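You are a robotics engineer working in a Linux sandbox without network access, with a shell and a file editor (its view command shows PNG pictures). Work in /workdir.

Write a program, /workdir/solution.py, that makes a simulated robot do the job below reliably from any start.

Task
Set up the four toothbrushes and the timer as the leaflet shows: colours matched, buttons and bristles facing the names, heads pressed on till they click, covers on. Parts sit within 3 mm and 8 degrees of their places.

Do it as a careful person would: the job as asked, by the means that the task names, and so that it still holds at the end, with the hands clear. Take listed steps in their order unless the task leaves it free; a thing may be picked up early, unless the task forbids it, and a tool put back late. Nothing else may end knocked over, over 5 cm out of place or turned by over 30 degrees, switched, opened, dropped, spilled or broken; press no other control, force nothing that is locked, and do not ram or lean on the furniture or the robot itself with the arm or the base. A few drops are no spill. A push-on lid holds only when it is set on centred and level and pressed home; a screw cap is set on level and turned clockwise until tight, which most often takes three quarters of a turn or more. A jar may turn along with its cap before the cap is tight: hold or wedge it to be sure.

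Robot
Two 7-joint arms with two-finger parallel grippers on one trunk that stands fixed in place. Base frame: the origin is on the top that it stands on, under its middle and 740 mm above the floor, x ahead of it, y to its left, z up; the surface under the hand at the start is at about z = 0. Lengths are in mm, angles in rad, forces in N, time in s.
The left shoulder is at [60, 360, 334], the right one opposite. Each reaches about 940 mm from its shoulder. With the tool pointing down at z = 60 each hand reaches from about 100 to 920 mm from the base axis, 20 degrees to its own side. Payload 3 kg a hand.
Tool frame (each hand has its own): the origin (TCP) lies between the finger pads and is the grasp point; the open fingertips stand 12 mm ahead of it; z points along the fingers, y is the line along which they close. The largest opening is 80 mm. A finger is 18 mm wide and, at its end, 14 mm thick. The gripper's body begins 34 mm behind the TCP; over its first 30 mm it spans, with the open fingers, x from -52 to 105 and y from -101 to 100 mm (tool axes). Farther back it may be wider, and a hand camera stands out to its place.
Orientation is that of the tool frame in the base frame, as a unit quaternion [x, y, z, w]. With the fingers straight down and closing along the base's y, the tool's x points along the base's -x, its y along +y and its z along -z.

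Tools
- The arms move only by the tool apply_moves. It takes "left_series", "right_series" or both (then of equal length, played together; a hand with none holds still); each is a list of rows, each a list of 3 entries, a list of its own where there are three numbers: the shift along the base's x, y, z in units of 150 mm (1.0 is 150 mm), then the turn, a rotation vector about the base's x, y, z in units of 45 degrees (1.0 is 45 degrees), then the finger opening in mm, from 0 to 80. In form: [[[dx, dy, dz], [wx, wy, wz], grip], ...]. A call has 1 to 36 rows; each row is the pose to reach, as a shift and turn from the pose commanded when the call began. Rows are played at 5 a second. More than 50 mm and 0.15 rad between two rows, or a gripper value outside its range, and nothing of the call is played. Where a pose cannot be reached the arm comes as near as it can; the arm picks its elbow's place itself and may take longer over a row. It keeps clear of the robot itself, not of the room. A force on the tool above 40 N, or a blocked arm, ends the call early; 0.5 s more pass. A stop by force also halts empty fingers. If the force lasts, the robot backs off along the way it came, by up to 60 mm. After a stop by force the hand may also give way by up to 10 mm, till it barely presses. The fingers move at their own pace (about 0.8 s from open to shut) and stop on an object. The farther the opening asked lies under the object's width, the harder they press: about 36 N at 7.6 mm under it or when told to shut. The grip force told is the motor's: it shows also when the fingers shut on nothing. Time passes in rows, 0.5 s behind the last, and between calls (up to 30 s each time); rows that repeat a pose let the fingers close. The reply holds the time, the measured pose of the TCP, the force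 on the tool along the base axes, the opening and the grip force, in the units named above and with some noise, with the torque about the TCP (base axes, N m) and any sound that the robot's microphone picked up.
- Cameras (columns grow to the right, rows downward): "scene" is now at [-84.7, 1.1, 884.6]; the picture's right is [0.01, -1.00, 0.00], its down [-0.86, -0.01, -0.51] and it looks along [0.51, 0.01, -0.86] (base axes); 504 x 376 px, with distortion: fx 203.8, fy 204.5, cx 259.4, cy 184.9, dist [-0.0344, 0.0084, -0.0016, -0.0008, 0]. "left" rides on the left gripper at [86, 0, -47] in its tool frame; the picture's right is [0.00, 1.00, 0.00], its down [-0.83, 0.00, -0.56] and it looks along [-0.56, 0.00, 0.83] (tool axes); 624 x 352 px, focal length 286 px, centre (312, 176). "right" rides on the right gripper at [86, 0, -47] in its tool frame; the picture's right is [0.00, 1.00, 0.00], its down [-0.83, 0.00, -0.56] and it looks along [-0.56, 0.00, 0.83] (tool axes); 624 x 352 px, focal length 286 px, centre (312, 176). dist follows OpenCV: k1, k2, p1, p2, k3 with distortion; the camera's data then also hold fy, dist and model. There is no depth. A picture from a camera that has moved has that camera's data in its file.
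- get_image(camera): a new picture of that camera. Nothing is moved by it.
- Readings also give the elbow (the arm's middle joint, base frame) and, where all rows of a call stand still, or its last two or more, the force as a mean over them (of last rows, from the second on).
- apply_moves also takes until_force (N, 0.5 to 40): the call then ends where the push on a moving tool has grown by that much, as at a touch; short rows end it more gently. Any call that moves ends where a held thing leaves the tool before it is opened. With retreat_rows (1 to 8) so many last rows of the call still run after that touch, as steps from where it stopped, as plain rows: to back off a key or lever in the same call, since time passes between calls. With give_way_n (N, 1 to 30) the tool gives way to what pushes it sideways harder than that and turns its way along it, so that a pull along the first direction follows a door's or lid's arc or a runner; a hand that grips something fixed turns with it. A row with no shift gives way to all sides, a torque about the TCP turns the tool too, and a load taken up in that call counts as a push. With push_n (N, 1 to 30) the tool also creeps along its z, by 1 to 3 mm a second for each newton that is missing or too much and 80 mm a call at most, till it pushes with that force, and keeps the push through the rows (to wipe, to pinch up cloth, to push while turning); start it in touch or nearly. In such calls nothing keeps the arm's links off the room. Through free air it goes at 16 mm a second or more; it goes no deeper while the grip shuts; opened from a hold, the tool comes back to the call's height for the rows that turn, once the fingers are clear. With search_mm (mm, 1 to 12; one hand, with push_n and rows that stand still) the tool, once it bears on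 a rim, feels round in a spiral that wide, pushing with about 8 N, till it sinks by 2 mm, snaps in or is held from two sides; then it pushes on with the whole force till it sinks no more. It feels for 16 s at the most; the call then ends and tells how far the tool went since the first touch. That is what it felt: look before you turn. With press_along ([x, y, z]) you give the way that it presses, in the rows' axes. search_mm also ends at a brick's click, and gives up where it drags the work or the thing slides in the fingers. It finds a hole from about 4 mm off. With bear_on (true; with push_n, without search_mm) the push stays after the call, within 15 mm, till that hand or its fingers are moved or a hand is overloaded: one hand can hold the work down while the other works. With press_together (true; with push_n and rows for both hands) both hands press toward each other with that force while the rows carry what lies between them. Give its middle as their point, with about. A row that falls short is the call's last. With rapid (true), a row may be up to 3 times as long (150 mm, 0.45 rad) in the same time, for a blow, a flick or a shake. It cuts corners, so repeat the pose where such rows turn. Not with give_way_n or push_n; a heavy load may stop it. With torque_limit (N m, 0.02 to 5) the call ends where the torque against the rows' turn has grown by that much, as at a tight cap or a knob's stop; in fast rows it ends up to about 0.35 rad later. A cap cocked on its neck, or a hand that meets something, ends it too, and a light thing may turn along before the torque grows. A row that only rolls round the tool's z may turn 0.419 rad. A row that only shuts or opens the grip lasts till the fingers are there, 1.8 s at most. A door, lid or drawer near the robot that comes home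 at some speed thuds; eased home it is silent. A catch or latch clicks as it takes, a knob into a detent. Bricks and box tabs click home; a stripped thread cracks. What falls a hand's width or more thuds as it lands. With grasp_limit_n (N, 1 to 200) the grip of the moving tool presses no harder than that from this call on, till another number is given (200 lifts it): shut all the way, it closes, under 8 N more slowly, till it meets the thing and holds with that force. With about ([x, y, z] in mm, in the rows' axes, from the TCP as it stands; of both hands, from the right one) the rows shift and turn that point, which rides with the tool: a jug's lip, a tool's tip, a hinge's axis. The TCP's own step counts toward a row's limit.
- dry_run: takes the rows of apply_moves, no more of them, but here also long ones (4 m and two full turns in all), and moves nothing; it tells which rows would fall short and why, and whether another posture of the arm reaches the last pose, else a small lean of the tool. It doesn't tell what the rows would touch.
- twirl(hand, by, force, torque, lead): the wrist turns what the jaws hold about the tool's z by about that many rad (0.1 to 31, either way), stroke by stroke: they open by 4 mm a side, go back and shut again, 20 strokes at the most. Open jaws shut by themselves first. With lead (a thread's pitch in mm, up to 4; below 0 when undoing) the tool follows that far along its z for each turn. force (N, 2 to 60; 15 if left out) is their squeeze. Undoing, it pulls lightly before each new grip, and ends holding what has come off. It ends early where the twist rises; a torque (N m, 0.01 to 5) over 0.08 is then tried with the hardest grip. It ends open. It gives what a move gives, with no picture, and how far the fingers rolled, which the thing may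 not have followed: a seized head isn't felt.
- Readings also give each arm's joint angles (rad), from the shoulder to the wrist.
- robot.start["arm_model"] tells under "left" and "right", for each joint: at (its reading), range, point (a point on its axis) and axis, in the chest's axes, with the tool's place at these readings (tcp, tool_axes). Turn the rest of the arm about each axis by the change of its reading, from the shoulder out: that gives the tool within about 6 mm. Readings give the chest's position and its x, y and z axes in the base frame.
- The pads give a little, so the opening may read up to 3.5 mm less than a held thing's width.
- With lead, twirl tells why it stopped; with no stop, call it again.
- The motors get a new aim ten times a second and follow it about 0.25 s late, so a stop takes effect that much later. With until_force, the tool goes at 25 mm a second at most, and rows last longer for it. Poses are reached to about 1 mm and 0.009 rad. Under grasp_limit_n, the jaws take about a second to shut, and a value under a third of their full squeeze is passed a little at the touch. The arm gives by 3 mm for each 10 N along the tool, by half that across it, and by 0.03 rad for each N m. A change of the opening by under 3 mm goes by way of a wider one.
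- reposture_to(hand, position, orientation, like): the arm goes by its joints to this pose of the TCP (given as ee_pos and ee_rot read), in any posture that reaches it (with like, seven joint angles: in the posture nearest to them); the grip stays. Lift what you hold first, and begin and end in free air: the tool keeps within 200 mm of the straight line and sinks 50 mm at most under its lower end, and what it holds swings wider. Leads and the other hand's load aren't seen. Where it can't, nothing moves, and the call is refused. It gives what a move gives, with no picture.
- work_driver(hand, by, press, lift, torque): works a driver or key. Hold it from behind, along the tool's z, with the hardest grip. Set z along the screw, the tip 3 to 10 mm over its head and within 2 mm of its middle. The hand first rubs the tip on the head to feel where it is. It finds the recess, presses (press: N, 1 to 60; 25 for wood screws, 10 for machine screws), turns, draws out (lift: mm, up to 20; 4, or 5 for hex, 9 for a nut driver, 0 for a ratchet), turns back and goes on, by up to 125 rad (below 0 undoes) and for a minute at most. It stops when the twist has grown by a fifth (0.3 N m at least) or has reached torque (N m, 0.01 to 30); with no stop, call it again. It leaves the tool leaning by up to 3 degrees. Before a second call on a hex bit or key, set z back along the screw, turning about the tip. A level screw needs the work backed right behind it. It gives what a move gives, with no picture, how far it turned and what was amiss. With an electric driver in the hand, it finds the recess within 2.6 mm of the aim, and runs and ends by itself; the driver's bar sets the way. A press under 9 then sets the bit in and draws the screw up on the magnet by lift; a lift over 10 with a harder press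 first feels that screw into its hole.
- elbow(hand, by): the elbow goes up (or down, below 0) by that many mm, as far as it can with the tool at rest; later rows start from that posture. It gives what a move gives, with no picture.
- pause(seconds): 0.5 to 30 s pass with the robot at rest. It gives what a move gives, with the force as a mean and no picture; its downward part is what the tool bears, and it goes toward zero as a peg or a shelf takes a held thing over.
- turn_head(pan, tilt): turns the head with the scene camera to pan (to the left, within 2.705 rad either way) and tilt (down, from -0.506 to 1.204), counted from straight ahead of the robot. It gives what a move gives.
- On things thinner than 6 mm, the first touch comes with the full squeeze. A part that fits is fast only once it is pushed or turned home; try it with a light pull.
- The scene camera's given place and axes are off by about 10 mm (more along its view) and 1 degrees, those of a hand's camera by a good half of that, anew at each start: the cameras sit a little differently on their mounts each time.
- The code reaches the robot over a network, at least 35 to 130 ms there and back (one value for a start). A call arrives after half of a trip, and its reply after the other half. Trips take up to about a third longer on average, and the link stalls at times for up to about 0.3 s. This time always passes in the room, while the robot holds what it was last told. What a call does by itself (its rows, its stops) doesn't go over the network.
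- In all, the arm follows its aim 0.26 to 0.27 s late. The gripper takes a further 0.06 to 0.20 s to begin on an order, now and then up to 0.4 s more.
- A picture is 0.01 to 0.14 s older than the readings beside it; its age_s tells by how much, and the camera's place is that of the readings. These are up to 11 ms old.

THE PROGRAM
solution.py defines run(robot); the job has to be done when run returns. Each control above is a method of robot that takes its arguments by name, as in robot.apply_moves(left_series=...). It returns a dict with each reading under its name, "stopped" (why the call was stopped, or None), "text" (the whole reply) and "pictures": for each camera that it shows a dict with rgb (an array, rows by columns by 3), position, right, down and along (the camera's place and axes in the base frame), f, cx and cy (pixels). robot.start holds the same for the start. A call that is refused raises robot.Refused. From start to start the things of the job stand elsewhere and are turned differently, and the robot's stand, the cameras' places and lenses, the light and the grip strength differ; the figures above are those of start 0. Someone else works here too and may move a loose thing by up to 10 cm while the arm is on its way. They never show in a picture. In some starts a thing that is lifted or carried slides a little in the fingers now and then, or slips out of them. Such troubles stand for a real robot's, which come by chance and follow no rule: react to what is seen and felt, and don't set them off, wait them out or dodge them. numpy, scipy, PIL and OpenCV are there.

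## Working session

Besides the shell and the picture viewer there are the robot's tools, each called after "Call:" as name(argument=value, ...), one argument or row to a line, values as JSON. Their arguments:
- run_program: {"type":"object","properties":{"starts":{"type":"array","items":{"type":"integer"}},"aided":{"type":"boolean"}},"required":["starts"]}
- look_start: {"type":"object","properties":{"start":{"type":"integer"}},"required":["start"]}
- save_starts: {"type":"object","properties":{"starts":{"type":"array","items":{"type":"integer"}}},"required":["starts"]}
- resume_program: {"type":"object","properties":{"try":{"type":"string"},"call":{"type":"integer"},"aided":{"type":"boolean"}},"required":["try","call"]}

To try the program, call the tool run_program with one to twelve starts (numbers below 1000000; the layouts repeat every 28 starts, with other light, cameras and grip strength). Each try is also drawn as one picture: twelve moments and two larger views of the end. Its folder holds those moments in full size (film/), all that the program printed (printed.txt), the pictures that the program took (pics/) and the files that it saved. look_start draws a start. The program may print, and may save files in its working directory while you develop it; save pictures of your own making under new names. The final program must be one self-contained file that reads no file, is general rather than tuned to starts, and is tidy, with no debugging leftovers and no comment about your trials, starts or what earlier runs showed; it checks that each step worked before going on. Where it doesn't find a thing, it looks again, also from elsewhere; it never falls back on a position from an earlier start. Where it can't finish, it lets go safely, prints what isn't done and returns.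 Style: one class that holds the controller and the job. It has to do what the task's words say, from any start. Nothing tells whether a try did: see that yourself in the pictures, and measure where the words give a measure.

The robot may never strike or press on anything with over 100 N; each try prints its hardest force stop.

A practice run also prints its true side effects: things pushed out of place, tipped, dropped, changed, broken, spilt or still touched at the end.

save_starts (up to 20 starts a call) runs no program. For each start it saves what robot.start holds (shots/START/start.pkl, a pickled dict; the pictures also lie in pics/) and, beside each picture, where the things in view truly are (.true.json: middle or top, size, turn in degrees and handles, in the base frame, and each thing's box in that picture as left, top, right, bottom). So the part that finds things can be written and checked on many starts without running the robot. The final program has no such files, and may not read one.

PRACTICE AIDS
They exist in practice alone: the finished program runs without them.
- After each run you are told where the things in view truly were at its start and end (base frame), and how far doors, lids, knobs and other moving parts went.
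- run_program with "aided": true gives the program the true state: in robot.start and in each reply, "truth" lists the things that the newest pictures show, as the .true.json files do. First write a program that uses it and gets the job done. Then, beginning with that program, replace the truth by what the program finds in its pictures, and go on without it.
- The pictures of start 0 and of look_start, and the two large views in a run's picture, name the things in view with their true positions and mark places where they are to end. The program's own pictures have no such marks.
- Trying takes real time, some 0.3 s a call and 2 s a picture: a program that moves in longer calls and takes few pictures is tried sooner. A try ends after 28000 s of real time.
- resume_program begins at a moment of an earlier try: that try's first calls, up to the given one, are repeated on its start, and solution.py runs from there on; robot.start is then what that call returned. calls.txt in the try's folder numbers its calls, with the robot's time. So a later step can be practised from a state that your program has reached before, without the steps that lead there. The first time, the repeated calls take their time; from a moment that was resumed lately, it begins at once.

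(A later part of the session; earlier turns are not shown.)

```bash
cd /workdir; cat src/c_motion.py
```

```text
class Station:
    """The controller and the job. One hand works at a time while the other arm is parked.

    A step that does not work raises RuntimeError; the job then looks again and carries on."""

    def __init__(self, robot):
        self.robot, self.state = robot, dict(robot.start)
        self.random = np.random.default_rng(0)
        self.hand, self.grip, self.clicked = None, 80.0, False
        self.load = self.grasp = self.rooms = self.stances = None
        self.troubles, self.attempts, self.reviews, self.unreviewed = 0, 0, [], set()
        self.mounts = {hand: MOUNT for hand in HANDS}
        self.casts, self.slants, self.failed = {hand: [] for hand in HANDS}, [], []
        self.stand, self.leaflet = new_thing("stand"), new_thing("leaflet")
        self.trays, self.walls = [new_thing("tray") for _ in HANDS], [new_thing("wall") for _ in range(3)]
        for wall, pose in zip(self.walls, (move(y=520), move(y=-520) @ turn(Z, np.pi), move(670) @ turn(Z, -np.pi / 2))):
            wall.pose = pose
        self.parts = [new_thing("timer", "purple")]
        self.parts += [new_thing(kind, colour or name) for kind, colour in
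                       (("handle", None), ("ring", None), ("head", "white"), ("cover", "aqua")) for name in LABELS]
        self.things = [self.stand, self.leaflet, *self.walls, *self.trays, *self.parts]

    # ------------------------------------------------------------------------------------- moving
    def call(self, name, **arguments):
        reply = getattr(self.robot, name)(**arguments)
        reply["stopped"] = reply["stopped"] or "leant on" in reply["text"]
        self.state.update(reply)
        self.clicked |= any(word in str(reply.get("heard")) for word in ("snap", "click"))
        if self.load and self.opening() < self.grasp.width / 2:
            self.load.pose, self.load = None, None
            raise RuntimeError("a part slipped out of the fingers")
        return reply

    def joints(self, hand):
        return np.array(self.state[hand + "_joint angles"])

    def opening(self):
        return self.state[self.hand + "_opening"]

    def tool(self):
        pose = move(*self.state[self.hand + "_ee_pos"])
        pose[:3, :3] = Rotation.from_quat(self.state[self.hand + "_ee_rot"]).as_matrix()
        return pose

    def series(self, poses):
        here = self.tool()
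        return {self.hand + "_series": [[((pose - here)[:3, 3] / 150).tolist(),
                                         (rotation_vector(pose @ inv(here)) / (45 * DEG)).tolist(),
                                         float(self.grip)] for pose in poses]}

    def play(self, poses, **options):
        """Moves the hand through the poses and tells whether nothing stopped it."""
        return not any(self.call("apply_moves", **self.series(poses[first:first + 20]), **options)["stopped"]
                       for first in range(0, len(poses), 20))

    def glide(self, goal, step=25, **options):
        """Moves the hand in a straight line and tells whether nothing stopped it."""
        here = self.tool()
        change = np.r_[(goal - here)[:3, 3], rotation_vector(goal @ inv(here))]
        count = 1 + int(max(norm(change[:3]) / step, norm(change[3:]) / 0.1))
        shares = np.arange(1, count + 1)[:, None] / count
        return self.play(move(*here[:3, 3]) @ twist(shares * change) @ move(*-here[:3, 3]) @ here, **options)

    def settle(self, goal, tolerance=0.3):
        """Brings the hand to a pose through free air, correcting until it is there."""
        for _ in range(4):
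            if not self.glide(goal):
                break
            shift, angle = apart(self.tool(), goal)
            if shift < tolerance and angle < tolerance:
                break
        if max(apart(self.tool(), goal)) > tolerance + 3:
            raise RuntimeError("the hand did not get to its place")

    def can_get_to(self, goal, part):
        """Tells whether a straight move from the present posture reaches a pose, clear of all but the part."""
        obstacles = self.obstacles(self.hand, leave_out=part)
        cost, _ = self.reach(self.hand, goal, self.opening(), obstacles, least=-5, near=self.joints(self.hand))
        return cost < np.inf and "short by" not in self.call("dry_run", **self.series([goal]))["text"]

    def set_grip(self, opening):
        self.grip = opening
        self.play([self.tool()])

    def swing(self, joints):
        """Moves the arm by its joints."""
        pose = link_poses(self.hand, joints)[-1]
        self.call("reposture_to", hand=self.hand, position=pose[:3, 3].tolist(), like=joints.tolist(),
                  orientation=Rotation.from_matrix(pose[:3, :3]).as_quat().tolist())

    def use(self, hand):
        """Parks the arm at work and brings out the given one, if any."""
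        if hand == self.hand:
            return
        if self.hand:
            self.travel(READY)
            self.swing(PARKED)
        self.hand = hand
        if hand:
            self.swing(READY)

    # ----------------------------------------------------------------------------------- planning
    def obstacles(self, hand, leave_out=None, blanket=False, idle=None):
        """The room, the robot's other parts and the things. The blanket covers what may stand unseen."""
        links = link_poses(HANDS[hand == "left"], PARKED if idle is None else idle)
        found = TRUNK + [prism(move(), 2000, 2000, -100, 0), prism(move(950), 500, 2000, 630, 2000),
                         prism(links[0], 64, 134, -85, 64, 15),
                         prism(links[2] @ move(45), 110, 120, 0, 390, 70), prism(links[3] @ move(-60), 95, 130, -60, 450, 70),
                         prism(links[5] @ move(-60), 90, 70, -70, 100, 40), prism(links[6] @ move(30), 90, 108, -140, 14, 30)]
        for thing in self.things:
            if thing.pose is not None and thing is not leave_out and thing is not self.load:
                found += prisms_of(thing, thing.pose)
        if blanket:
            unseen = any(part.pose is None for part in self.parts if part.kind == "handle")
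            found += [prism(move(), 2000, 2000, 0, 160 if unseen else 100), prism(move(900), 250, 2000, 0, 160)]
        if self.leaflet.pose is None:
            found += [prism(move(930), 480, 400, 0, 270)]
        return np.array(found)

    def gaps(self, links, opening, obstacles, laden=False):
        """The clearance to each obstacle, for the poses of an arm's links or for a tool pose alone."""
        spheres = HAND_SPHERES + [(x, side * (y + opening / 2), z, radius)
                                  for x, y, z, radius in FINGER_SPHERES for side in (-1, 1)]
        if laden:
            axis = np.linspace((0, 0, 6), (0, 0, KINDS[self.load.kind].length - 6), 8)
            spheres += [(*centre, 15) for centre in transform(inv(self.grasp.pose), axis)]
        groups = [(link, np.array(group)) for link, group in zip(links[::-1], [spheres, *ARM_SPHERES[::-1]])]
        centres = np.concatenate([transform(link, group[:, :3]) for link, group in groups], -2)
        radii = np.concatenate([group[:, 3] for _, group in groups])
        return (distances(centres, obstacles) - radii[:, None]).min(-2)

    def reach(self, hand, tool, opening, obstacles, least=1, laden=False, near=None):
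        """How awkward and tight it is to take a tool pose (inf if impossible), and the posture for it.

        Given a posture near by, it is the one that a straight move from there leads to."""
        if self.gaps([tool], opening, obstacles, laden).min() < least:
            return np.inf, None
        joints = postures(hand, tool)
        if near is not None:
            change = differences(hand, joints, near)
            joints = joints[change <= change.min(initial=1.3)]
        if not len(joints):
            return np.inf, None
        slack = np.minimum(joints - JOINT_LOW, JOINT_HIGH - joints)
        costs = (660 - link_poses(hand, joints)[3][:, Z, 3]) / 70 + 60 * (np.maximum(0.18 - slack, 0) ** 2).sum(1)
        costs += 0.6 * joints[:, 2] ** 2 + 0.5 * joints[:, 4] ** 2
        order = costs.argsort()[:(costs < costs.min() + 5).sum()]
        order = order[::1 + len(order) // 14]
        gap = self.gaps(link_poses(hand, joints[order]), opening, obstacles, laden).min(1)
        costs = np.where(gap > least, costs[order] + (np.maximum(least + 8 - gap, 0) / 4) ** 2, np.inf)
        return costs.min(), joints[order[costs.argmin()]]

    def route(self, start, goal, clear):
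        """Postures to pass from start to goal: direct, over the top, or else found by growing random trees."""
        def lifted(joints, height):
            tool = link_poses(self.hand, joints)[-1]
            above = postures(self.hand, move(z=height - tool[Z, 3]) @ tool) if height > tool[Z, 3] + 20 else []
            return [above[norm(above - joints, axis=1).argmin()]] if len(above) else []

        for via, height in product(([], [np.r_[READY[:6], (start[6] + goal[6]) / 2]]), range(0, 451, 50)):
            route = [start] + lifted(start, height) + via + lifted(goal, height) + [goal]
            if all(map(clear, route, route[1:])):
                return route
        trees = [[start]], [[goal]]
        for k in range(3000):
            own, other = trees[k % 2], trees[1 - k % 2]
            aim = self.random.normal((start + goal + READY) / 3, np.array([.3, .3, .1, .3, .1, .3, .3]) + abs(goal - start) / 2)
            stem = min(own, key=lambda way: norm(way[-1] - aim))
            node = stem[-1] + (aim.clip(JOINT_LOW + 0.1, JOINT_HIGH - 0.1) - stem[-1]) * self.random.uniform(0.1, 1)
            tool = link_poses(self.hand, node)[-1]
            if tool[Z, 3] < 520 and tool[Z, Z] < -0.2 and clear(stem[-1], node):
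                own.append(stem + [node])
                mate = min(other, key=lambda way: norm(way[-1] - node))
                if clear(node, mate[-1]):
                    return (own[-1] + mate[::-1])[::1 - 2 * (k % 2)]
        raise RuntimeError("there is no clear way for the arm")

    def travel(self, goal):
        """Takes the arm at work to a posture, with what it holds, clear of everything."""
        start = self.joints(self.hand)
        obstacles = self.obstacles(self.hand, blanket=True, idle=self.joints(HANDS[self.hand == "left"]))

        def gaps(joints):
            return self.gaps(link_poses(self.hand, joints), max(self.opening(), self.grip), obstacles, bool(self.load))

        ends = gaps(np.array([start, goal])).min(0)
        wanted = np.minimum(25, ends - 1 - abs(ends) / 5)
        route = self.route(start, goal, lambda a, b: (gaps(np.linspace(a, b, 3 + int(norm(b - a) / 0.04))) >= wanted).all())
        for a, b in zip(route, route[1:]):
            self.leg(a, b)

    def leg(self, start, goal):
        """Moves the joints evenly, in pieces so short that the tool keeps near a straight line."""
        tools = link_poses(self.hand, np.linspace(start, goal, 9))[-1]
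        if abs(tools[:, :3, 3] - np.linspace(tools[0, :3, 3], tools[-1, :3, 3], 9)).max() > 35:
            self.leg(start, (start + goal) / 2)
            return self.leg((start + goal) / 2, goal)
        try:
            self.swing(goal)
        except self.robot.Refused:
            all(self.glide(tool) for tool in tools[2::2])
        if self.state["stopped"] or apart(self.tool(), tools[-1])[0] > 15:
            raise RuntimeError("the arm was stopped on its way")

    def stance(self, part, place, hand, grasp):
        """The cost of holding a part at a place, and the ways to draw back from it and to lift off it."""
        tool = place @ grasp.pose
        if tool[Z, Z] > -0.17 or abs(tool[Z, Y]) > 0.35:
            return Record(cost=np.inf)
        key = hand, grasp.width, (tool.round(1) + 0).tobytes(), (place[:3, 3].round() + 0).tobytes()
        if key in self.stances:
            return self.stances[key]
        obstacles = np.vstack([self.rooms[hand], *prisms_of(part, place)])
        cost, joints = self.reach(hand, tool, grasp.opening, obstacles)

        def leave(way):
            for hover, near in product(HOVERS, (joints, None)) if cost < np.inf else ():
                effort, posture = self.reach(hand, move(*hover * way) @ tool, grasp.opening, obstacles, near=near)
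                if effort < np.inf:
                    effort = effort / 2 + self.reach(hand, tool, grasp.opening, obstacles, near=posture)[0]
                if effort < np.inf:
                    return Record(cost=effort + (HOVERS[0] - hover) / 15, hover=hover, joints=posture)
            return Record(cost=np.inf)

        back, above = leave(-tool[:3, Z]), leave(np.eye(3)[Z])
        doubt = sum(8 for other, failed in self.failed if other == hand and max(apart(failed, tool)) < 9)
        self.stances[key] = Record(cost=max(back.cost, above.cost) + doubt, back=back, above=above)
        return self.stances[key]

    def holds(self, part, extra=()):
        """The ways (hand, grasp) to have a part in the hand. Planning for it begins here."""
        self.rooms, self.stances = {hand: np.vstack([self.obstacles(hand, leave_out=part), *extra]) for hand in HANDS}, {}
        return [(self.hand, self.grasp)] if self.load else list(product(HANDS, KINDS[part.kind].grasps))

    def plan(self, part, pose, targets, holds, name=None):
        """The best of the holds and targets for moving a part; with no pose it is held already."""
        def awkwardness(hold):
            hand, grasp = hold
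            leans = [np.arccos(-(place @ grasp.pose)[Z, Z].clip(-1, 1)) for place in (pose, targets[0]) if place is not None]
            return grasp.cost + norm(leans) ** 2 * 6 + 0.5 * (hand != self.hand) if max(leans) < 80 * DEG else np.inf

        best = Record(cost=60, hand=None)
        for cost, (hand, grasp) in sorted(zip(map(awkwardness, holds), holds), key=lambda option: option[0]):
            if cost >= best.cost:
                break
            taking = Record(cost=0, back=Record(joints=self.joints(hand))) if pose is None else self.stance(part, pose, hand, grasp)
            for target in targets if cost + taking.cost < best.cost else []:
                putting = self.stance(part, target, hand, grasp)
                if putting.cost < np.inf:
                    total = cost + taking.cost + putting.cost + 0.1 * abs(taking.back.joints - putting.above.joints)[6]
                    if total < best.cost:
                        best = Record(cost=total, part=part, hand=hand, grasp=grasp, target=target, name=name,
                                      taking=taking, putting=putting)
        return best if best.hand else None
```

```bash
cd /workdir; cat src/d_vision.py
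```

```text
    # ------------------------------------------------------------------------------------- seeing
    def new_view(self, picture):
        """A picture with what goes with it. Its camera's axes are finer than the tool's reading, and
        the table's wood in a camera's first pictures tells its colour cast."""
        hand, tool, axes = self.hand, self.tool(), np.eye(4)
        axes[:3, :3] = Rotation.from_matrix(np.c_[picture["right"], picture["down"], picture["along"]]).as_matrix()
        fine = move(*tool[:3, 3]) @ axes @ inv(MOUNT) @ move(*MOUNT[:3, 3])
        self.slants.append(rotation_vector(tool @ inv(fine)))
        image = picture["rgb"].astype("f4")
        logs = np.log(cv2.GaussianBlur(image, (0, 0), 0.7) + 8)
        relief = cv2.morphologyEx(logs[..., 2], cv2.MORPH_TOPHAT, np.ones((21, 21)))
        tone = np.dstack([logs[..., :2] - logs[..., 1:], relief])
        sample = tone[::6, ::6, :2].reshape(-1, 2)
        warm = np.median(sample[sample.sum(1).argsort()[len(sample) // 2:]], 0)
        self.casts[hand].append(np.median(sample[(abs(sample - warm) < 0.1).all(1)], 0) - WOOD)
        tone[..., :2] -= np.median(self.casts[hand][:9], 0)
        return Record(hand=hand, image=image, tone=tone, likeness={}, tool=fine, opening=self.opening(),
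                      focal=float(picture["f"]), centre=np.array([picture["cx"], picture["cy"]], "f4") - 0.5)

    def snap(self):
        """Takes a picture with the hand at work, once it is at rest."""
        self.call("pause", seconds=0.5)
        picture = self.call("get_image", camera=self.hand)["pictures"][self.hand]
        view = self.new_view(picture)
        if self.load:
            self.load.pose = self.tool_in(view) @ inv(self.grasp.pose)
        return view

    def look_at(self, point, azimuth, pitch, distance):
        """Looks at a point from as near the given direction as the arm can; gives one view or none."""
        obstacles, best = self.obstacles(self.hand, blanket=True), (np.inf, None)
        options = [((swing / 25) ** 2 + (dip / 12) ** 2 + (scale != 1), azimuth + swing, pitch + dip, distance * scale)
                   for swing, dip, scale in product(range(-180, 180, 20), (0, -12, 12, 24), (1, 1.2, 0.85, 1.5))]
        for cost, azimuth, pitch, distance in sorted(options):
            if cost < best[0] and pitch <= 92:
                camera = move(*point) @ turn(Z, azimuth * DEG) @ turn(Y, (pitch + 90) * DEG) @ turn(Z, 90 * DEG) @ move(z=-distance)
                effort, joints = self.reach(self.hand, camera @ inv(MOUNT), 80, obstacles, 10, bool(self.load))
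                best = min(best, (cost + effort, joints), key=lambda option: option[0])
        if best[0] == np.inf:
            return []
        self.grip = self.grip if self.load else 80
        self.travel(best[1])
        return [self.snap()]

    def tool_in(self, view):
        tool = view.tool.copy()
        tool[:3, :3] = twist([0, 0, 0, *np.mean(self.slants, 0)])[:3, :3] @ tool[:3, :3]
        return tool

    def camera(self, view):
        return self.tool_in(view) @ self.mounts[view.hand]

    @staticmethod
    def project(view, pose, points):
        """Pixels of points whose frame has the given pose in the camera."""
        points = transform(pose, points)
        return view.centre + view.focal * points[..., :2] / np.maximum(points[..., 2:], 5)

    def render(self, view, things):
        """Paints the wide things, then the rest from far to near: each pixel holds the number of a piece."""
        base = inv(self.camera(view))
        bodies = [(Record(pieces=finger_pieces(view.opening)), inv(self.mounts[view.hand]))]
        bodies += [(thing, base @ thing.pose) for thing in things if thing.pose is not None]
        shown = []
        for (thing, pose), piece in ((body, piece) for body in bodies for piece in body[0].pieces):
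            points = piece.points[transform(pose, piece.points)[:, Z] > 8]
            if len(points):
                pixels = self.project(view, pose, points).astype("f4")
                hull = cv2.convexHull(pixels, returnPoints=False)[:, 0]
                depth = norm(transform(pose, piece.centre)) + 1000 * (piece.size[X] > 100)
                shown.append(Record(thing=thing, colour=piece.colour, lines=piece.lines, points=points[hull],
                                    pixels=pixels[hull], depth=depth))
        shown.sort(key=lambda piece: -piece.depth)
        canvas = np.zeros(view.image.shape[:2], "u1")
        for number, piece in enumerate(shown, 1):
            cv2.fillConvexPoly(canvas, np.rint(piece.pixels * 8).astype("i4"), number, shift=3)
        return canvas, shown

    def evidence(self, thing, poses, views, marks=None):
        """How well the pictures bear out each pose, up to about 1. What other things explain counts for nothing."""
        marks = marks or thing.marks
        places = [transform(np.asarray(poses), points).reshape(-1, 3).astype("f4") for _, _, points in marks]
        sums, counts = np.zeros((2, len(marks), len(poses)))
        for view in views:
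            canvas = self.render(view, [other for other in self.things if other is not thing and other.kind != "tray"])[0]
            free = np.pad(cv2.dilate(canvas, np.ones((3, 3)))[1:-1, 1:-1] == 0, 1).ravel()
            height, width = canvas.shape
            for k, (colour, _, _) in enumerate(marks):
                if colour not in view.likeness:
                    view.likeness[colour] = likeness(colour, view.tone).ravel().astype("f2")
                u, v = self.project(view, inv(self.camera(view)).astype("f4"), places[k]).T + 0.5
                index = (v.clip(0, height - 1).astype(int) * width + u.clip(0, width - 1).astype(int)).reshape(len(poses), -1)
                counts[k] += free[index].mean(1)
                sums[k] += (free[index] * view.likeness[colour][index]).mean(1, dtype="f4")
        return np.array([mark[1] for mark in marks]) @ (sums / (counts + 0.3))

    def best_of(self, thing, poses, views):
        scores = self.evidence(thing, poses, views)
        return poses[scores.argmax()], scores.max()

    def climb(self, thing, pose, views, spread):
        """Improves a pose by trying ever nearer ones; the spread is for shifts (mm) and turns (degrees)."""
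        middle = np.vstack([mark[2] for mark in thing.marks]).mean(0, keepdims=True)
        for share in (1, 0.7, 0.4):
            centre = move(*transform(pose, middle)[0])
            changes = self.random.normal(size=(300, 6)) * per_radian(spread) * share
            changes[0] = 0
            scores = self.evidence(thing, centre @ twist(changes) @ inv(centre) @ pose, views)
            pose = centre @ twist(changes[scores.argsort()[-8:]].mean(0)) @ inv(centre) @ pose
        return pose, scores.max()

    def sweep(self, thing, views, attitudes, area, step=5):
        """Yields the best places in an area (low and high corner) for a thing that rests in one of the attitudes."""
        colour, _, points = thing.marks[0]
        middles = transform(attitudes, points).mean(1)
        grid = np.mgrid[area[0][X]:area[1][X]:step, area[0][Y]:area[1][Y]:step, 0:1].reshape(3, -1).T
        if thing.kind in KINDS:
            grid = grid[distances(grid, np.array(TRUNK)).min(1) > 25]
            grid[:, Z] = self.floor_at(grid)
        spots = twist(np.c_[grid, 0 * grid])
        patch = circles(100 if thing.kind == "tray" else 3 if thing.kind == "head" else 7, middles[0, Z])
        hints = self.evidence(thing, spots, views, [(colour, 1, patch)])
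        centred = np.array([move(*-middle[:2]) @ attitude for middle, attitude in zip(middles, attitudes)])
        poses = (spots[hints.argsort()[-max(300, 9000 // len(attitudes)):], None] @ centred).reshape(-1, 4, 4)
        scores, places = self.evidence(thing, poses, views), transform(poses, points).mean(1)
        while True:
            yield poses[scores.argmax()]
            scores[norm(places - places[scores.argmax()], axis=1) < 50] = -1

    def edges(self, thing, view, span):
        """Matches the thing's visible outline and lines with edges up to so many pixels away.

        A row holds a point, its edge's pixel, normal and quality, and then the quality all along the normal."""
        canvas, shown = self.render(view, self.things)
        pose, found = inv(self.camera(view)) @ thing.pose, [np.zeros((0, 9 + 4 * span))]
        colours = np.array([None] + [piece.colour if piece.thing is thing else None for piece in shown])
        sunk = thing.kind in ("handle", "timer") and not is_lying(thing)
        for number, piece in enumerate(shown, 1):
            for curve in [piece.points, *piece.lines] if colours[number] and len(piece.points) > 2 else []:
                corners = self.project(view, pose, curve[:, :3])
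                sides = np.roll(corners, -1, 0) - corners
                lengths = norm(sides, axis=1) + 1e-6
                along = np.arange(0.5, lengths.sum(), max(2, lengths.sum() / 150))
                k = np.searchsorted(lengths.cumsum()[:-1], along)
                share = ((along - lengths.cumsum()[k]) / lengths[k] + 1)[:, None]
                points = curve[k] * (1 - share) + np.roll(curve, -1, 0)[k] * share
                points, faces, normals = points[:, :3], points[:, 3:], sides[k][:, ::-1] / lengths[k, None] * (1, -1)
                pixels = self.project(view, pose, points)
                inner, outer = (canvas[tuple(np.rint(pixels + step * normals).clip(0, np.array(canvas.shape[::-1]) - 1)
                                             .astype(int).T[::-1])] for step in (-1.5, 2.5))
                keep = ((pixels > 3) & (pixels < np.array(canvas.shape[::-1]) - 4)).all(1)
                keep &= transform(thing.pose, points)[:, Z] > (31 if sunk else -10)
                if faces.size:
                    rays = inv(pose)[:3, 3] - points
                    keep &= (inner == number) & (outer == number) & ((rays * faces).sum(1) > 0.15 * norm(rays, axis=1))
                else:
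                    keep &= (inner == number) & (outer < number) & (colours[outer] != piece.colour)
                if keep.any():
                    edges = self.step_edges(view, pixels[keep], normals[keep], span, piece.colour, faces.size > 0)
                    found.append(np.c_[points[keep], edges])
        return np.vstack(found)

    @staticmethod
    def step_edges(view, pixels, normals, span, colour, crease):
        """Finds along each normal where the colour ends or, for a crease, where it has a step of any kind."""
        offsets = np.arange(-span - 2, span + 2.1, 0.5)
        lines = pixels[:, None] + offsets[:, None] * normals[:, None]

        def read(image, aside=0.0):
            places = (lines + aside * normals[:, None, ::-1] * (1, -1)).astype("f4")
            return cv2.remap(image, places, None, cv2.INTER_LINEAR, borderMode=cv2.BORDER_REPLICATE)

        profile = (read(view.image, -0.8) + read(view.image) + read(view.image, 0.8)) / 3
        slope = norm(profile[:, 2:] - profile[:, :-2], axis=2)[:, 2:-2]
        before, here, after = slope[:, :-2], slope[:, 1:-1], slope[:, 2:]
        unlike = unlikeness(colour, read(view.tone))
        inside, outside = np.minimum(unlike[:, :-8], unlike[:, 1:-7]), unlike[:, 8:]
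        quality = ((here > before) & (here >= after)) * here ** 2 / (here ** 2 + 60)
        if crease:
            quality /= 1 + (np.minimum(inside, outside) / 2.5) ** 2
        else:
            quality *= (0.6 + (outside - inside) / 4).clip(0, 1) / (1 + (inside / 2.5) ** 2)
        best = np.arange(len(pixels)), (quality * np.exp(-0.5 * (offsets[4:-4] / span) ** 2)).argmax(1)
        bend = np.minimum(before[best] - 2 * here[best] + after[best], -1e-3)
        offset = offsets[4:-4][best[1]] + (0.25 * (before[best] - after[best]) / bend).clip(-0.25, 0.25)
        return np.c_[pixels + offset[:, None] * normals, normals, quality[best], quality]

    def misses(self, view, pose, matches):
        """How many pixels the outline lies off its matched edges, for a pose in the camera."""
        return ((self.project(view, pose, matches[:, :3]) - matches[:, 3:5]) * matches[:, 5:7]).sum(1)

    def fit(self, thing, views, spread, frame=None):
        """Refines a thing's pose on its edges and gives the share of them that the pictures bear out.

        The spread tells how far it may shift (mm) and turn (degrees) in a frame, by default at its foot.
        A wide search by trial comes first, then least squares on the nearest edges."""
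        frame = move(*thing.pose[:3, 3]) if frame is None else frame
        scale, relative, change = per_radian(spread), inv(frame) @ thing.pose, np.zeros(6)
        cameras = [inv(self.camera(view)) @ frame for view in views]
        for span in (24, 3, 2):
            matches = [self.edges(thing, view, span) for view in views]
            quality, profiles = np.split(np.vstack(matches)[:, 7:], [1], 1)

            def misses(trial):
                pose = twist(trial * scale) @ relative
                return np.concatenate([self.misses(view, camera @ pose, found)
                                       for view, camera, found in zip(views, cameras, matches)])

            slopes = np.stack([misses(change + step) - misses(change) for step in np.eye(6) / 100], 1) * 100
            if span > 3:
                change = self.best_change(profiles, slopes)
            for tolerance in (1.5, 1, 0.7) if span <= 3 else ():
                error = misses(change)
                weighted = slopes.T * quality[:, 0] / (1 + (error / tolerance) ** 2)
                change -= np.linalg.solve(weighted @ slopes + np.eye(6), weighted @ error + change)
            thing.pose = frame @ twist(change * scale) @ relative
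        return (quality[:, 0] / (1 + misses(change) ** 4)).sum() / (len(quality) + 5)

    def best_change(self, profiles, slopes):
        """The change of a pose, in units of its spread, that lays the most points on edges."""
        every = 1 + len(slopes) // 400
        profiles, slopes, change = profiles[::every], slopes[::every], np.zeros(6)
        steps = np.arange(profiles.shape[1]) / 2
        for share, blur in ((1.3, 1.5), (0.5, 1.2), (0.2, 0.8)):
            smooth = (profiles @ np.exp(-0.5 * ((steps[:, None] - steps) / blur) ** 2)).clip(0, 1)
            trials = change + self.random.normal(size=(1500, 6)) * share * slopes.any(0)
            trials[0] = change
            index = (trials @ slopes.T * 2 + len(steps) / 2).clip(0, len(steps) - 1).astype(int)
            scores = smooth[np.arange(len(slopes)), index].sum(1) / (len(slopes) + 5) - 0.004 * (trials ** 2).sum(1)
            change = trials[scores.argmax()]
        return change

    def calibrate(self, views):
        """Finds how each camera really sits on its hand, together with the stand's pose, from the name labels.

        Gives the share of their outlines that fits then, for the worse camera."""
        stand, mounts, change = self.stand.pose, dict(self.mounts), np.zeros(15)
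        scale = np.r_[20, 20, 0.2, np.tile([4, 4, 7, 0.01, 0.01, 0.01], 2)]

        def apply(trial):
            trial = trial * scale
            self.stand.pose = stand @ move(*trial[:2]) @ turn(Z, trial[2])
            self.mounts = {hand: mounts[hand] @ twist(six) for hand, six in zip(HANDS, trial[3:].reshape(2, 6))}

        def misses(trial, matches):
            apply(trial)
            return np.concatenate([self.misses(view, inv(tool @ self.mounts[view.hand]) @ self.stand.pose, found)
                                   for view, tool, found in matches] + [trial * 0.5])

        for leeway in (8, 3, 0.5):
            matches = []
            for view in views:
                apply(change)
                support = self.fit(self.stand, [view], (leeway, leeway, leeway / 2, 0, 0, leeway / 6))
                found = self.edges(self.stand, view, 2)
                matches.append((view, self.tool_in(view), found[(found[:, 7] > 0.3) & (support > 0.4)]))
            change = least_squares(misses, change, loss="soft_l1", f_scale=0.3, max_nfev=20, args=[matches]).x
        apply(change)
        return min(self.fit(self.stand, [view for view in views if view.hand == hand], np.zeros(6)) for hand in HANDS)

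    def face(self, handle, views):
        """Turns a handle's pose about its axis if the white panel with the button is seen well off its place."""
        around = yaws(1)
        points = transform(around, np.array([(0, -PANEL_RADIUS, z) for z in (44, 49, 60, 65, 70, 91, 96)], float))
        votes = np.zeros(len(around))
        for view in views:
            pose = inv(self.camera(view)) @ handle.pose
            toward = inv(pose)[:3, 3] - points
            facing = (toward * points)[..., :2].sum(2) / norm(toward, axis=2) / PANEL_RADIUS
            pixels = self.project(view, pose, points).astype("f4")
            canvas, shown = self.render(view, self.things)
            own = [number for number, piece in enumerate(shown, 1) if piece.thing is handle]
            weight = np.isin(cv2.remap(canvas, pixels, None, cv2.INTER_NEAREST), own) * (facing - 0.25).clip(0)
            tone = cv2.remap(view.tone, pixels, None, cv2.INTER_LINEAR)
            colour, white = (unlikeness(name, tone) * COLOURS[name][2] for name in (handle.colour, "white"))
            votes += (weight * ((colour - white - 0.06) / 0.05).clip(-1, 1)).sum(1) * (200 / norm(pose[:3, 3])) ** 2
        change = 180 - abs(np.arange(360) - 180)
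        scores = sum(np.roll(votes, shift) for shift in np.flatnonzero(change < PANEL_ANGLE)) - 0.1 * change.clip(0, 50)
        if change[scores.argmax()] > 6:
            handle.pose = handle.pose @ around[scores.argmax()]

    def is_reversed(self, cover, views):
        """Tells a lying cover's ends apart: the open one lets more of the table's colour through."""
        warmth = []
        for height, way in ((0, -1), (KINDS["cover"].length, 1)):
            view = max(views, key=lambda view: way * (inv(cover.pose) @ self.camera(view))[Z, 3])
            pixels = self.project(view, inv(self.camera(view)) @ cover.pose, circles(3, height)).astype("f4")
            warmth.append(cv2.remap(view.tone, pixels[None], None, cv2.INTER_LINEAR)[..., :2].mean())
        return warmth[0] < warmth[1]
```

```bash
cd /workdir; sed -n 1,235p src/e_job.py
```

```text
    # ------------------------------------------------------------------------------------ finding
    def survey(self):
        """Looks the table over, with both hands unless one holds a part, and after a trouble from other places."""
        views = []
        for hand in [self.hand] if self.load else sorted(HANDS, key=lambda hand: hand != self.hand):
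            self.use(hand)
            for look in SURVEY:
                x, y, azimuth, pitch, distance = look + self.random.uniform(-1, 1, 5) * (40, 40, 25, 5, 20) * (self.troubles > 0)
                views += self.look_at((x, y * SIDE[hand], 0), azimuth * SIDE[hand], pitch, distance)
        return views

    def look_at_stand(self, height=30):
        return [view for along, azimuth, pitch, distance in STAND_LOOKS for view in
                self.look_at((self.stand.pose @ move(along, -25, height))[:3, 3], azimuth * SIDE[self.hand], pitch, distance)]

    def table(self):
        return (60, self.walls[1].pose[Y, 3]), (self.walls[2].pose[X, 3], self.walls[0].pose[Y, 3])

    def floor_at(self, points):
        """The height of the tray, stand or table under each point."""
        heights = np.zeros(len(points))
        for thing, half_x, half_y, height in [(self.stand, 145, 50, 30)] + [(tray, 120, 100, 4) for tray in self.trays]:
            heights[(abs(transform(inv(thing.pose), points)[:, :2]) < (half_x, half_y)).all(1)] = height
        return heights

    def find_stand(self, views):
        pose = next(self.sweep(self.stand, views, yaws(4), ((60, -450), (600, 450)), 7))
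        pose, score = self.climb(self.stand, pose, views, (4, 4, 0, 0, 0, 2))
        if score < 0.35:
            raise RuntimeError("the stand was not found")
        self.stand.pose = pose

    def find_room(self, views):
        """Finds the leaflet and the foot of each wall."""
        pose, _ = self.best_of(self.leaflet, [move(x, y) @ turn(Z, (angle - 90) * DEG) for x, y, angle in
                                              product(range(380, 620, 7), range(-200, 201, 20), range(-15, 16, 3))], views)
        pose, score = self.climb(self.leaflet, pose, views, (4, 8, 0, 0, 0, 1))
        self.leaflet.pose = pose if score > 0.4 else None
        for wall, angle, offsets, nearest in zip(self.walls, (0, 180, -90), ([390], [-390], [-400, 400]), (480, 480, 640)):
            pose, score = self.best_of(wall, [turn(Z, angle * DEG) @ move(offset, distance) for offset in offsets
                                              for distance in range(nearest, 850, 5)], views)
            wall.pose = pose if score > 0.3 else wall.pose

    def find_trays(self, views):
        for tray, side, fixtures in zip(self.trays, (1, -1), (HANDLE_TRAY, HEAD_TRAY)):
            area = (150, min(50 * side, 600 * side)), (600, max(50 * side, 600 * side))
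            pose = next(self.sweep(tray, views, turn(Z, -np.pi) @ yaws(6, 180), area, 8))
            tray.pose, score = self.climb(tray, pose, views, (4, 4, 0, 0, 0, 2))
            if score < 0.4:
                raise RuntimeError("a tray was not found")
            self.fit(tray, views, (8, 8, 0, 0, 0, 4))
            tray.bulk[5:] = [(move(x, y), radius, radius, 0, height, radius) for x, y, radius, height in fixtures]

    def guesses(self, part, views):
        """Rounds of poses for a part: first its places on a tray, then standing, lying or leaning anywhere.

        Each round comes with the share of the part's outline that would prove a pose."""
        if part.kind in TRAY_ROWS:
            number, y, z = TRAY_ROWS[part.kind]
            yield 0.28, [self.best_of(part, [self.trays[number].pose @ move(x + a, y + b, z)
                                             for x, a, b in product(ROW, (-3, 0, 3), (-3, 0, 3))], views)]
        rests = [(move()[None], (2, 2, 0, 0, 0, 0)),
                 (move(z=KINDS[part.kind].radius) @ yaws(12) @ turn(X, np.pi / 2), (3, 3, 3, 4, 4, 4)),
                 (yaws(30) @ turn(X, 18 * DEG), (3, 3, 1, 3, 3, 0))]
        searches = [(self.sweep(part, views, attitudes, self.table()), spread)
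                    for attitudes, spread in rests[:{"ring": 1, "handle": 3}.get(part.kind, 2)]]
        for _ in range(8):
            yield 0.45, [self.climb(part, next(places), views, spread) for places, spread in searches]

    def find_part(self, part, views):
        """Takes the guess whose outline the pictures bear out best, and tells whether that is beyond doubt."""
        found = [(0.15, None)]
        for proof, guesses in self.guesses(part, views):
            for part.pose, score in guesses:
                if score > 0.22:
                    found.append((self.refine(part, views, is_lying(part)), part.pose))
            support, part.pose = max(found, key=lambda option: option[0])
            if support > proof:
                return not is_lying(part)
        return False

    def find_parts(self, views):
        for part in [part for part in self.parts if part.pose is None and not self.find_part(part, views)]:
            if part.pose is not None and not self.inspect(part):
                part.pose = None

    def find_on_seat(self):
        """Sees whether a missing part has fallen onto the seat that is next. It counts as loose there."""
        for kind, name in self.steps()[:1]:
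            for part in [part for part in self.candidates(kind, name) if part.pose is None][:1]:
                seat, views, found = self.seats(kind, name)[0], self.look_at_stand(KINDS[kind].height), [(0.4, None)]
                for part.pose in (seat, move(z=7) @ seat, move(z=14) @ seat):
                    self.fit(part, views, (1, 1, 3, 0, 0, 0))
                    found.append((self.refine(part, views) * (part.pose[Z, 3] > seat[Z, 3] - 3), part.pose))
                part.pose = max(found, key=lambda option: option[0])[1]

    def refine(self, part, views, free=False):
        """Measures a part's pose closely and gives the share of its outline that the pictures bear out.

        Its height and slant are kept unless they are set free; then it may also lie the other way round."""
        before, rule, found = part.pose, KINDS[part.kind], []
        spin = {"handle": 4, "head": 10, "cover": 10}.get(part.kind, 0)
        spread = (3, 3, 3, 4, 4, spin) if free else (3, 3, 0, 0, 0, 4 if is_lying(part) else spin)
        spins = yaws(30 if spin > 4 and not part.seat and (free or not is_lying(part)) else 360, rule.period)
        trials = [before @ ends @ spun for ends, spun in product(ends_of(part)[:1 + free], spins)]
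        if free and part.kind == "cover":
            trials = [move(*middle_of(part)[:3, 3]) @ yaw @ turn(X, np.pi / 2) @ spun @ move(z=-rule.length / 2)
                      for yaw, spun in product(yaws(15, 180), yaws(90, 180))]
        for part.pose in trials:
            frame = middle_of(part) if free else move(*middle_of(part)[:3, 3])
            if part.kind == "handle":
                self.fit(part, views, spread[:5] + (0,), frame)
                self.face(part, views)
            found.append((self.fit(part, views, spread, frame), part.pose))
        support, part.pose = max(found, key=lambda option: option[0])
        part.pose = min(part.pose @ yaws(rule.period), key=lambda pose: apart(pose, before)[1])
        return support

    def confirm(self, part, views, free=False):
        """Measures a part and tells whether it is there. Right where it is expected, a faint outline will do."""
        expected = part.pose
        return self.refine(part, views, free) > (0.17 if apart(part.pose, expected)[0] < 2 else 0.3)

    def inspect(self, part):
        """Looks at a part from close by and from three sides; tells whether it is there."""
        middle, lying = middle_of(part)[:3, 3], is_lying(part)
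        self.use(HANDS[int(middle[Y] < 0)])
        across = np.arctan2(*part.pose[:2, Z] * (-1, 1)) / DEG % 180 if lying else 180
        views = [view for azimuth in (-85, 0, 85) for view in
                 self.look_at(middle, azimuth + across - 180 * (across > 90), 50 if lying else 62, 240)]
        if not (lying and views):
            return bool(views) and self.refine(part, views) > 0.35
        pose, found = self.climb(part, part.pose, views, (3, 3, 3, 4, 4, 4))[0], []
        for shift, ends in product(np.linspace(-0.6, 0.6, 13) * KINDS[part.kind].length, ends_of(part)):
            part.pose = pose @ move(z=shift) @ ends
            found.append((self.fit(part, views, (3, 3, 4, 4, 4, 0), middle_of(part)), part.pose))
        part.pose = max(found, key=lambda option: option[0])[1]
        support = self.refine(part, views, True)
        if part.kind == "cover" and self.is_reversed(part, views):
            part.pose = part.pose @ ends_of(part)[1]
        return support > 0.45

    def start_up(self):
        """Parks the arms, finds everything and calibrates the hand cameras on the stand."""
        for hand in HANDS:
            if abs(self.joints(hand) - PARKED).max() > 0.3:
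                self.hand = hand
                self.back_off()
                self.use(None)
        views = self.survey()
        self.find_stand(views)
        self.find_room(views)
        close = self.look_at_stand()
        self.use(HANDS[self.hand == "left"])
        close += self.look_at_stand()
        if self.calibrate(views + close) < 0.6:
            self.mounts = {hand: MOUNT for hand in HANDS}
            raise RuntimeError("the cameras could not be calibrated")
        self.find_room(views)
        self.find_trays(views)
        self.find_parts(views)

    def take_stock(self):
        """Looks everything over again and finds what is no longer where it was."""
        self.back_off()
        views, before = self.survey(), self.stand.pose
        if self.evidence(self.stand, [before], views)[0] < 0.6:
            self.find_stand(views)
        self.fit(self.stand, views, (3, 3, 0, 0, 0, 1.5))
        if apart(self.stand.pose, before)[0] < 1.5 and apart(self.stand.pose, before)[1] < 0.7:
            self.stand.pose = before
        for part in self.parts:
            if part.seat:
                part.pose = self.stand.pose @ inv(before) @ part.pose
        if not self.load:
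            self.find_trays(views)
            for part in self.parts:
                if not part.seat and part.pose is not None and self.evidence(part, [part.pose], views)[0] < 0.22:
                    part.pose = None
            self.find_on_seat()
            self.find_parts(views)

    # ----------------------------------------------------------------------------------- deciding
    def seated(self, kind, name):
        return next((part for part in self.parts if part.kind == kind and part.seat == name), None)

    def candidates(self, kind, name):
        """The parts that could still take a name's seat."""
        return [part for part in self.parts if part.kind == kind and not part.seat and part.colour in (name, "white", "aqua")]

    def steps(self):
        """What is not done yet, in the leaflet's order."""
        order = [("timer", "purple")] + list(product(("handle", "ring", "head", "cover"), LABELS))
        return [step for step in order if not self.seated(*step)]

    def seats(self, kind, name):
        """The poses in which a part of this kind sits rightly at a name's place."""
        rule = KINDS[kind]
        pose = self.stand.pose @ move(HOLES[name], 10.5, rule.height)
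        if rule.base != "stand":
            base = self.seated(rule.base, name).pose
            pose[:2, 3] = (base @ move(0, rule.offset))[:2, 3]
        return pose @ yaws(rule.period)

    def free_spots(self, near, radius):
        """Places on the bare table with room around them and well off the stand, the nearest first."""
        spots = np.mgrid[230:560:30, -480:481:30, 15:16].reshape(3, -1).T
        room = np.sort(distances(spots, self.obstacles(self.hand)), 1)[:, 1]
        room = np.minimum(room, distances(spots, np.array(prisms_of(self.stand, self.stand.pose)))[:, 0] - 25)
        spots = spots[(room > radius) & (self.floor_at(spots) == 0)]
        return [move(*spot[:2]) for spot in sorted(spots, key=lambda spot: norm(spot[:2] - near[:2]))]

    def plan_direct(self, part, name):
        """Plans a part's move to its seat with one grasp."""
        holds = [(hand, grasp) for hand, grasp in self.holds(part) if grasp.cost < ROUGH and not (self.load and self.attempts > 1)]
        return self.plan(part, None if self.load else part.pose, self.seats(part.kind, name), holds, name)

    def plan_aside(self, part, name=None):
        """Plans to stand a part on a free spot; given a name, so that a second grasp gets it to that seat.

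        A lying part that cannot be stood up from where it is, is laid on a free spot first."""
        pose, seats = None if self.load else part.pose, self.seats(part.kind, name) if name else []
        takers = [hold for hold in self.holds(part) if self.load or self.stance(part, pose, *hold).cost < np.inf]
        putters = [(hand, grasp) for hand, grasp in product(HANDS, KINDS[part.kind].grasps) if takers and grasp.cost < ROUGH
                   and any(self.stance(part, seat, hand, grasp).cost < np.inf for seat in seats)]
        if not takers or name and not putters:
            return None
        near, half = (part.pose + self.stand.pose)[:3, 3] / 2, KINDS[part.kind].length / 2
        options = [spot @ yaws(30) for spot in self.free_spots(near, 45)[::2]]
        if is_lying(part):
            lying = move(z=KINDS[part.kind].radius) @ turn(X, np.pi / 2) @ turn(Z, np.arctan2(*part.pose[Z, :2])) @ move(z=-half)
            options += [[spot @ yaw @ lying] for spot in self.free_spots(near, half + 20)[::3] for yaw in yaws(45)]
        for targets in options:
            plan = self.plan(part, pose, targets, takers)
```

```bash
cd /workdir; sed -n 235,470p src/e_job.py
```

```text
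            plan = self.plan(part, pose, targets, takers)
            if plan and (not name or self.plan(part, plan.target, seats, putters)):
                return plan
        return None

    def choose(self, kind, name):
        """Plans the next move for a step. A cover that the finished brushes would shut in is got out early."""
        brushes = prism(self.stand.pose @ move(0, 9), 124, 13, 0, 218)
        for cover in self.candidates("cover", name) if not self.load and kind != "cover" else []:
            if cover.pose is not None and all(self.stance(cover, cover.pose, *hold).cost > 25 for hold in self.holds(cover, [brushes])):
                plan = self.plan_aside(cover)
                if plan and plan.taking.cost < 20:
                    return plan
        parts = [self.load] if self.load else [part for part in self.candidates(kind, name) if part.pose is not None]
        if self.load and self.load.kind != kind:
            name = None
        ways = [(self.plan_direct, name), (self.plan_aside, name)] if name else []
        for planner, name in ways + [(self.plan_aside, None)]:
            plans = [plan for part in parts if name or self.load or is_lying(part) for plan in [planner(part, name)] if plan]
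            if plans:
                return min(plans, key=lambda plan: plan.cost)
        raise RuntimeError(f"the {kind} cannot be reached" if parts else f"the {kind} was not found")

    # ------------------------------------------------------------------------------------ working
    def pick(self, plan):
        """Takes a part from where it is seen to be; gives False if that calls for a new plan."""
        part, views = plan.part, []
        self.use(plan.hand)
        self.grip = plan.grasp.opening
        self.failed.append((plan.hand, part.pose @ plan.grasp.pose))
        self.travel(plan.taking.back.joints)
        self.set_grip(plan.grasp.opening)
        if not self.can_get_to(part.pose @ plan.grasp.pose, part):
            return False
        for distance, leeway in ((45, 8), (30, 4)):
            expected = part.pose
            views.append(self.snap())
            if not self.confirm(part, views) or self.fit(part, views[-1:], np.zeros(6)) < 0.15:
                part.pose = None
                raise RuntimeError(f"the {part.kind} is not where it was seen")
            shift, angle = apart(part.pose, expected)
            if shift > leeway or angle > 8:
                self.failed.pop()
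                return False
            tool = part.pose @ plan.grasp.pose
            self.settle(tool @ move(z=-distance), distance / 45)
        if not self.glide(tool, 8, until_force=5) and apart(self.tool(), tool)[0] > 3:
            raise RuntimeError(f"the fingers met something on the way to the {part.kind}")
        self.settle(tool, 0.4)
        self.set_grip(0)
        if abs(self.opening() - plan.grasp.width) > plan.grasp.play:
            raise RuntimeError(f"the fingers did not close well on the {part.kind}")
        self.failed.pop()
        pose = inv(part.pose) @ self.tool_in(self.snap())
        centred = pose @ move(y=(inv(pose) @ move(z=pose[Z, 3]))[Y, 3])
        self.load, self.grasp, self.attempts = part, Record(**{**vars(plan.grasp), "pose": centred}), 0
        self.grasp.levered = is_lying(part) and part.kind in ("handle", "timer")
        self.glide(move(z=plan.taking.above.hover) @ self.tool(), 15)
        return True

    def measure_hold(self, view):
        """Sees how the part sits between the fingers, and takes that over where it has slid or turned."""
        part, tool = self.load, self.tool_in(view)
        expected = part.pose
        frame = tool @ turn(Y, np.arctan2(*self.grasp.pose[Z, [X, Z]]))
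        if part.kind == "handle":
            self.face(part, [view])
        spread = 0.3, 0.2, 2, 0.3, min(1.5, KINDS[part.kind].length / 40), 4 * (part.kind == "handle")
        support = self.fit(part, [view], spread, frame)
        if support < 0.3:
            part.pose = self.find_swung(view, expected) if support < 0.22 and self.grasp.levered else expected
        elif apart(part.pose, expected)[0] < 1.2:
            part.pose = expected @ turn(Z, heading(inv(expected) @ part.pose))
        self.grasp.pose = inv(part.pose) @ tool
        if apart(part.pose, expected)[1] > 20:
            raise RuntimeError(f"the {part.kind} sits turned in the fingers")

    def find_swung(self, view, expected):
        """The pose of a long part that was taken up lying, if it has swung round between the fingers."""
        part, tool, found = self.load, self.tool_in(view), [(0.3, expected)]
        for part.pose in tool @ turn(Y, np.arange(-78, 80, 6) * DEG) @ inv(tool) @ expected:
            found.append((self.fit(part, [view], (2, 0.5, 2, 2, 3, 2), tool), part.pose))
        pose = max(found, key=lambda option: option[0])[1]
        return pose if apart(pose, expected)[1] > 8 else expected

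    def aim(self, plan):
        """Looks at the held part and at what is to take it, and gives the part's target anew."""
        view, rule = self.snap(), KINDS[self.load.kind]
        self.measure_hold(view)
        if not plan.name:
            return plan.target
        base = self.stand if rule.base == "stand" else self.seated(rule.base, plan.name)
        before = base.pose
        if self.fit(base, [view], (0.3, 0.3, 0, 0, 0, 0.05)) < 0.15:
            base.pose = before
            if len(self.edges(base, view, 2)) > 30 and not self.attempts:
                raise RuntimeError(f"the {base.kind} is not where it was seen")
        return min(self.seats(self.load.kind, plan.name), key=lambda pose: apart(pose, plan.target)[1])

    def insert(self, target, rule):
        """Slides the held part home and tells whether it felt so. Caught on the rim, it is tried a little aside."""
        self.clicked = False
        for radius, angle in [(0, 0)] + list(product((1, 2), np.arange(6) * np.pi / 3)):
            tool = move(radius * np.cos(angle), radius * np.sin(angle)) @ target @ self.grasp.pose
            if self.glide(move(z=rule.depth + 4) @ tool, 4, until_force=4):
                self.settle(move(z=rule.depth + 4) @ tool)
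            self.glide(move(z=-6) @ tool, 2, until_force=rule.force)
            if self.tool()[Z, 3] - tool[Z, 3] < rule.depth - 4.5:
                break
            self.glide(move(z=4) @ self.tool())
        else:
            raise RuntimeError(f"the {self.load.kind} does not go in")
        if self.load.kind != "head":
            return abs(self.tool()[Z, 3] - tool[Z, 3]) < 4
        for _ in range(2):
            self.glide(move(z=-12) @ tool, 2, until_force=14)
            if self.clicked:
                return True
        raise RuntimeError("the head did not click")

    def verify(self, part, views):
        """Sees whether a part is where it was put. One that sits badly counts as loose again, except a
        head: its handle would come along with it."""
        target = part.pose
        if not self.confirm(part, views):
            part.pose = target
            if not self.inspect(part):
                part.pose = part.seat = None
                raise RuntimeError(f"the {part.kind} did not stay where it was put")
        if part.seat and part.kind != "head":
            shift, angle = min((apart(part.pose, seat) for seat in self.seats(part.kind, part.seat)), key=lambda error: error[1])
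            if shift > 2.5 or angle > 4.5 and KINDS[part.kind].period > 15:
                part.seat = None

    def put(self, plan):
        """Carries the held part to its target, sets it down or home and sees that it sits rightly."""
        part = self.load
        self.failed.append((self.hand, plan.target @ self.grasp.pose))
        self.travel(plan.putting.above.joints)
        if not self.can_get_to(move(z=-3) @ plan.target @ self.grasp.pose, part):
            raise RuntimeError(f"the arm cannot bring the {part.kind} to its place")
        self.failed.pop()
        near = move(z=38) @ self.aim(plan) @ self.grasp.pose
        if not self.glide(near, 5, until_force=8):
            raise RuntimeError(f"the {part.kind} met something above its place")
        self.settle(near, 1)
        target = self.aim(plan)
        if plan.name:
            home = self.insert(target, KINDS[part.kind])
        else:
            home = not self.glide(move(z=-8) @ target @ self.grasp.pose, 2, until_force=3)
        self.load, part.pose, part.seat = None, target, plan.name
        self.unreviewed.add(part.kind)
        self.set_grip(self.grasp.opening)
        tool, views = self.tool(), []
        for distance in (40, plan.putting.back.hover):
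            self.glide(tool @ move(z=-distance), 15)
            views.append(self.snap())
        self.verify(part, views)
        if not home:
            part.seat = None

    def back_off(self):
        """Gets the hand up and clear after a failed step."""
        if self.load:
            self.attempts += 1
        elif self.hand and self.grip < 80:
            self.set_grip(min(80, max(self.grip, self.opening() + 11)))
        if self.hand and self.tool()[Z, 3] < 260:
            self.glide(move(z=HOVERS[1]) @ self.tool(), 15, until_force=15)

    def advance(self):
        """Does the next thing; gives False when there is none. The handles are looked over before the
        rings go on, and the timer and the covers at the end."""
        kind, name = (self.steps() or [(None, None)])[0]
        due = {"ring": {"handle"}, None: {"timer", "cover"}}.get(kind, set()) & self.unreviewed
        if due and self.reviews.count(kind) < 3:
            self.reviews.append(kind)
            self.unreviewed -= due
            views = self.look_at_stand(70 if kind else 140)
            for part in self.parts:
                if part.kind in due:
                    self.verify(part, views)
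        elif kind:
            plan = self.choose(kind, name)
            if self.load or self.pick(plan):
                self.put(plan)
        else:
            return False
        return True

    def finish(self):
        """Stands a part that is still held on the table, and takes the hands away."""
        if self.load or self.steps():
            self.back_off()
        plan = self.load and self.plan_aside(self.load)
        if plan:
            self.put(plan)
        elif self.load:
            self.glide(move(z=-self.tool()[Z, 3]) @ self.tool(), 5, until_force=3)
            self.load = None
            self.back_off()
        self.use(None)

    def run(self):
        looking, failures = self.start_up, (RuntimeError, self.robot.Refused)
        for _ in range(90):
            try:
                if looking:
                    looking()
                looking = None
                if not self.advance():
                    break
            except failures as trouble:
                print("Trouble:", trouble)
                looking, self.troubles = looking or self.take_stock, self.troubles + 1
                if self.troubles > 11:
                    break
        try:
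            self.finish()
        except failures as trouble:
            print("Trouble:", trouble)
        for kind, name in self.steps():
            print(f"Not done: the {kind} at the {'middle' if kind == 'timer' else name} place")


def run(robot):
    Station(robot).run()
```

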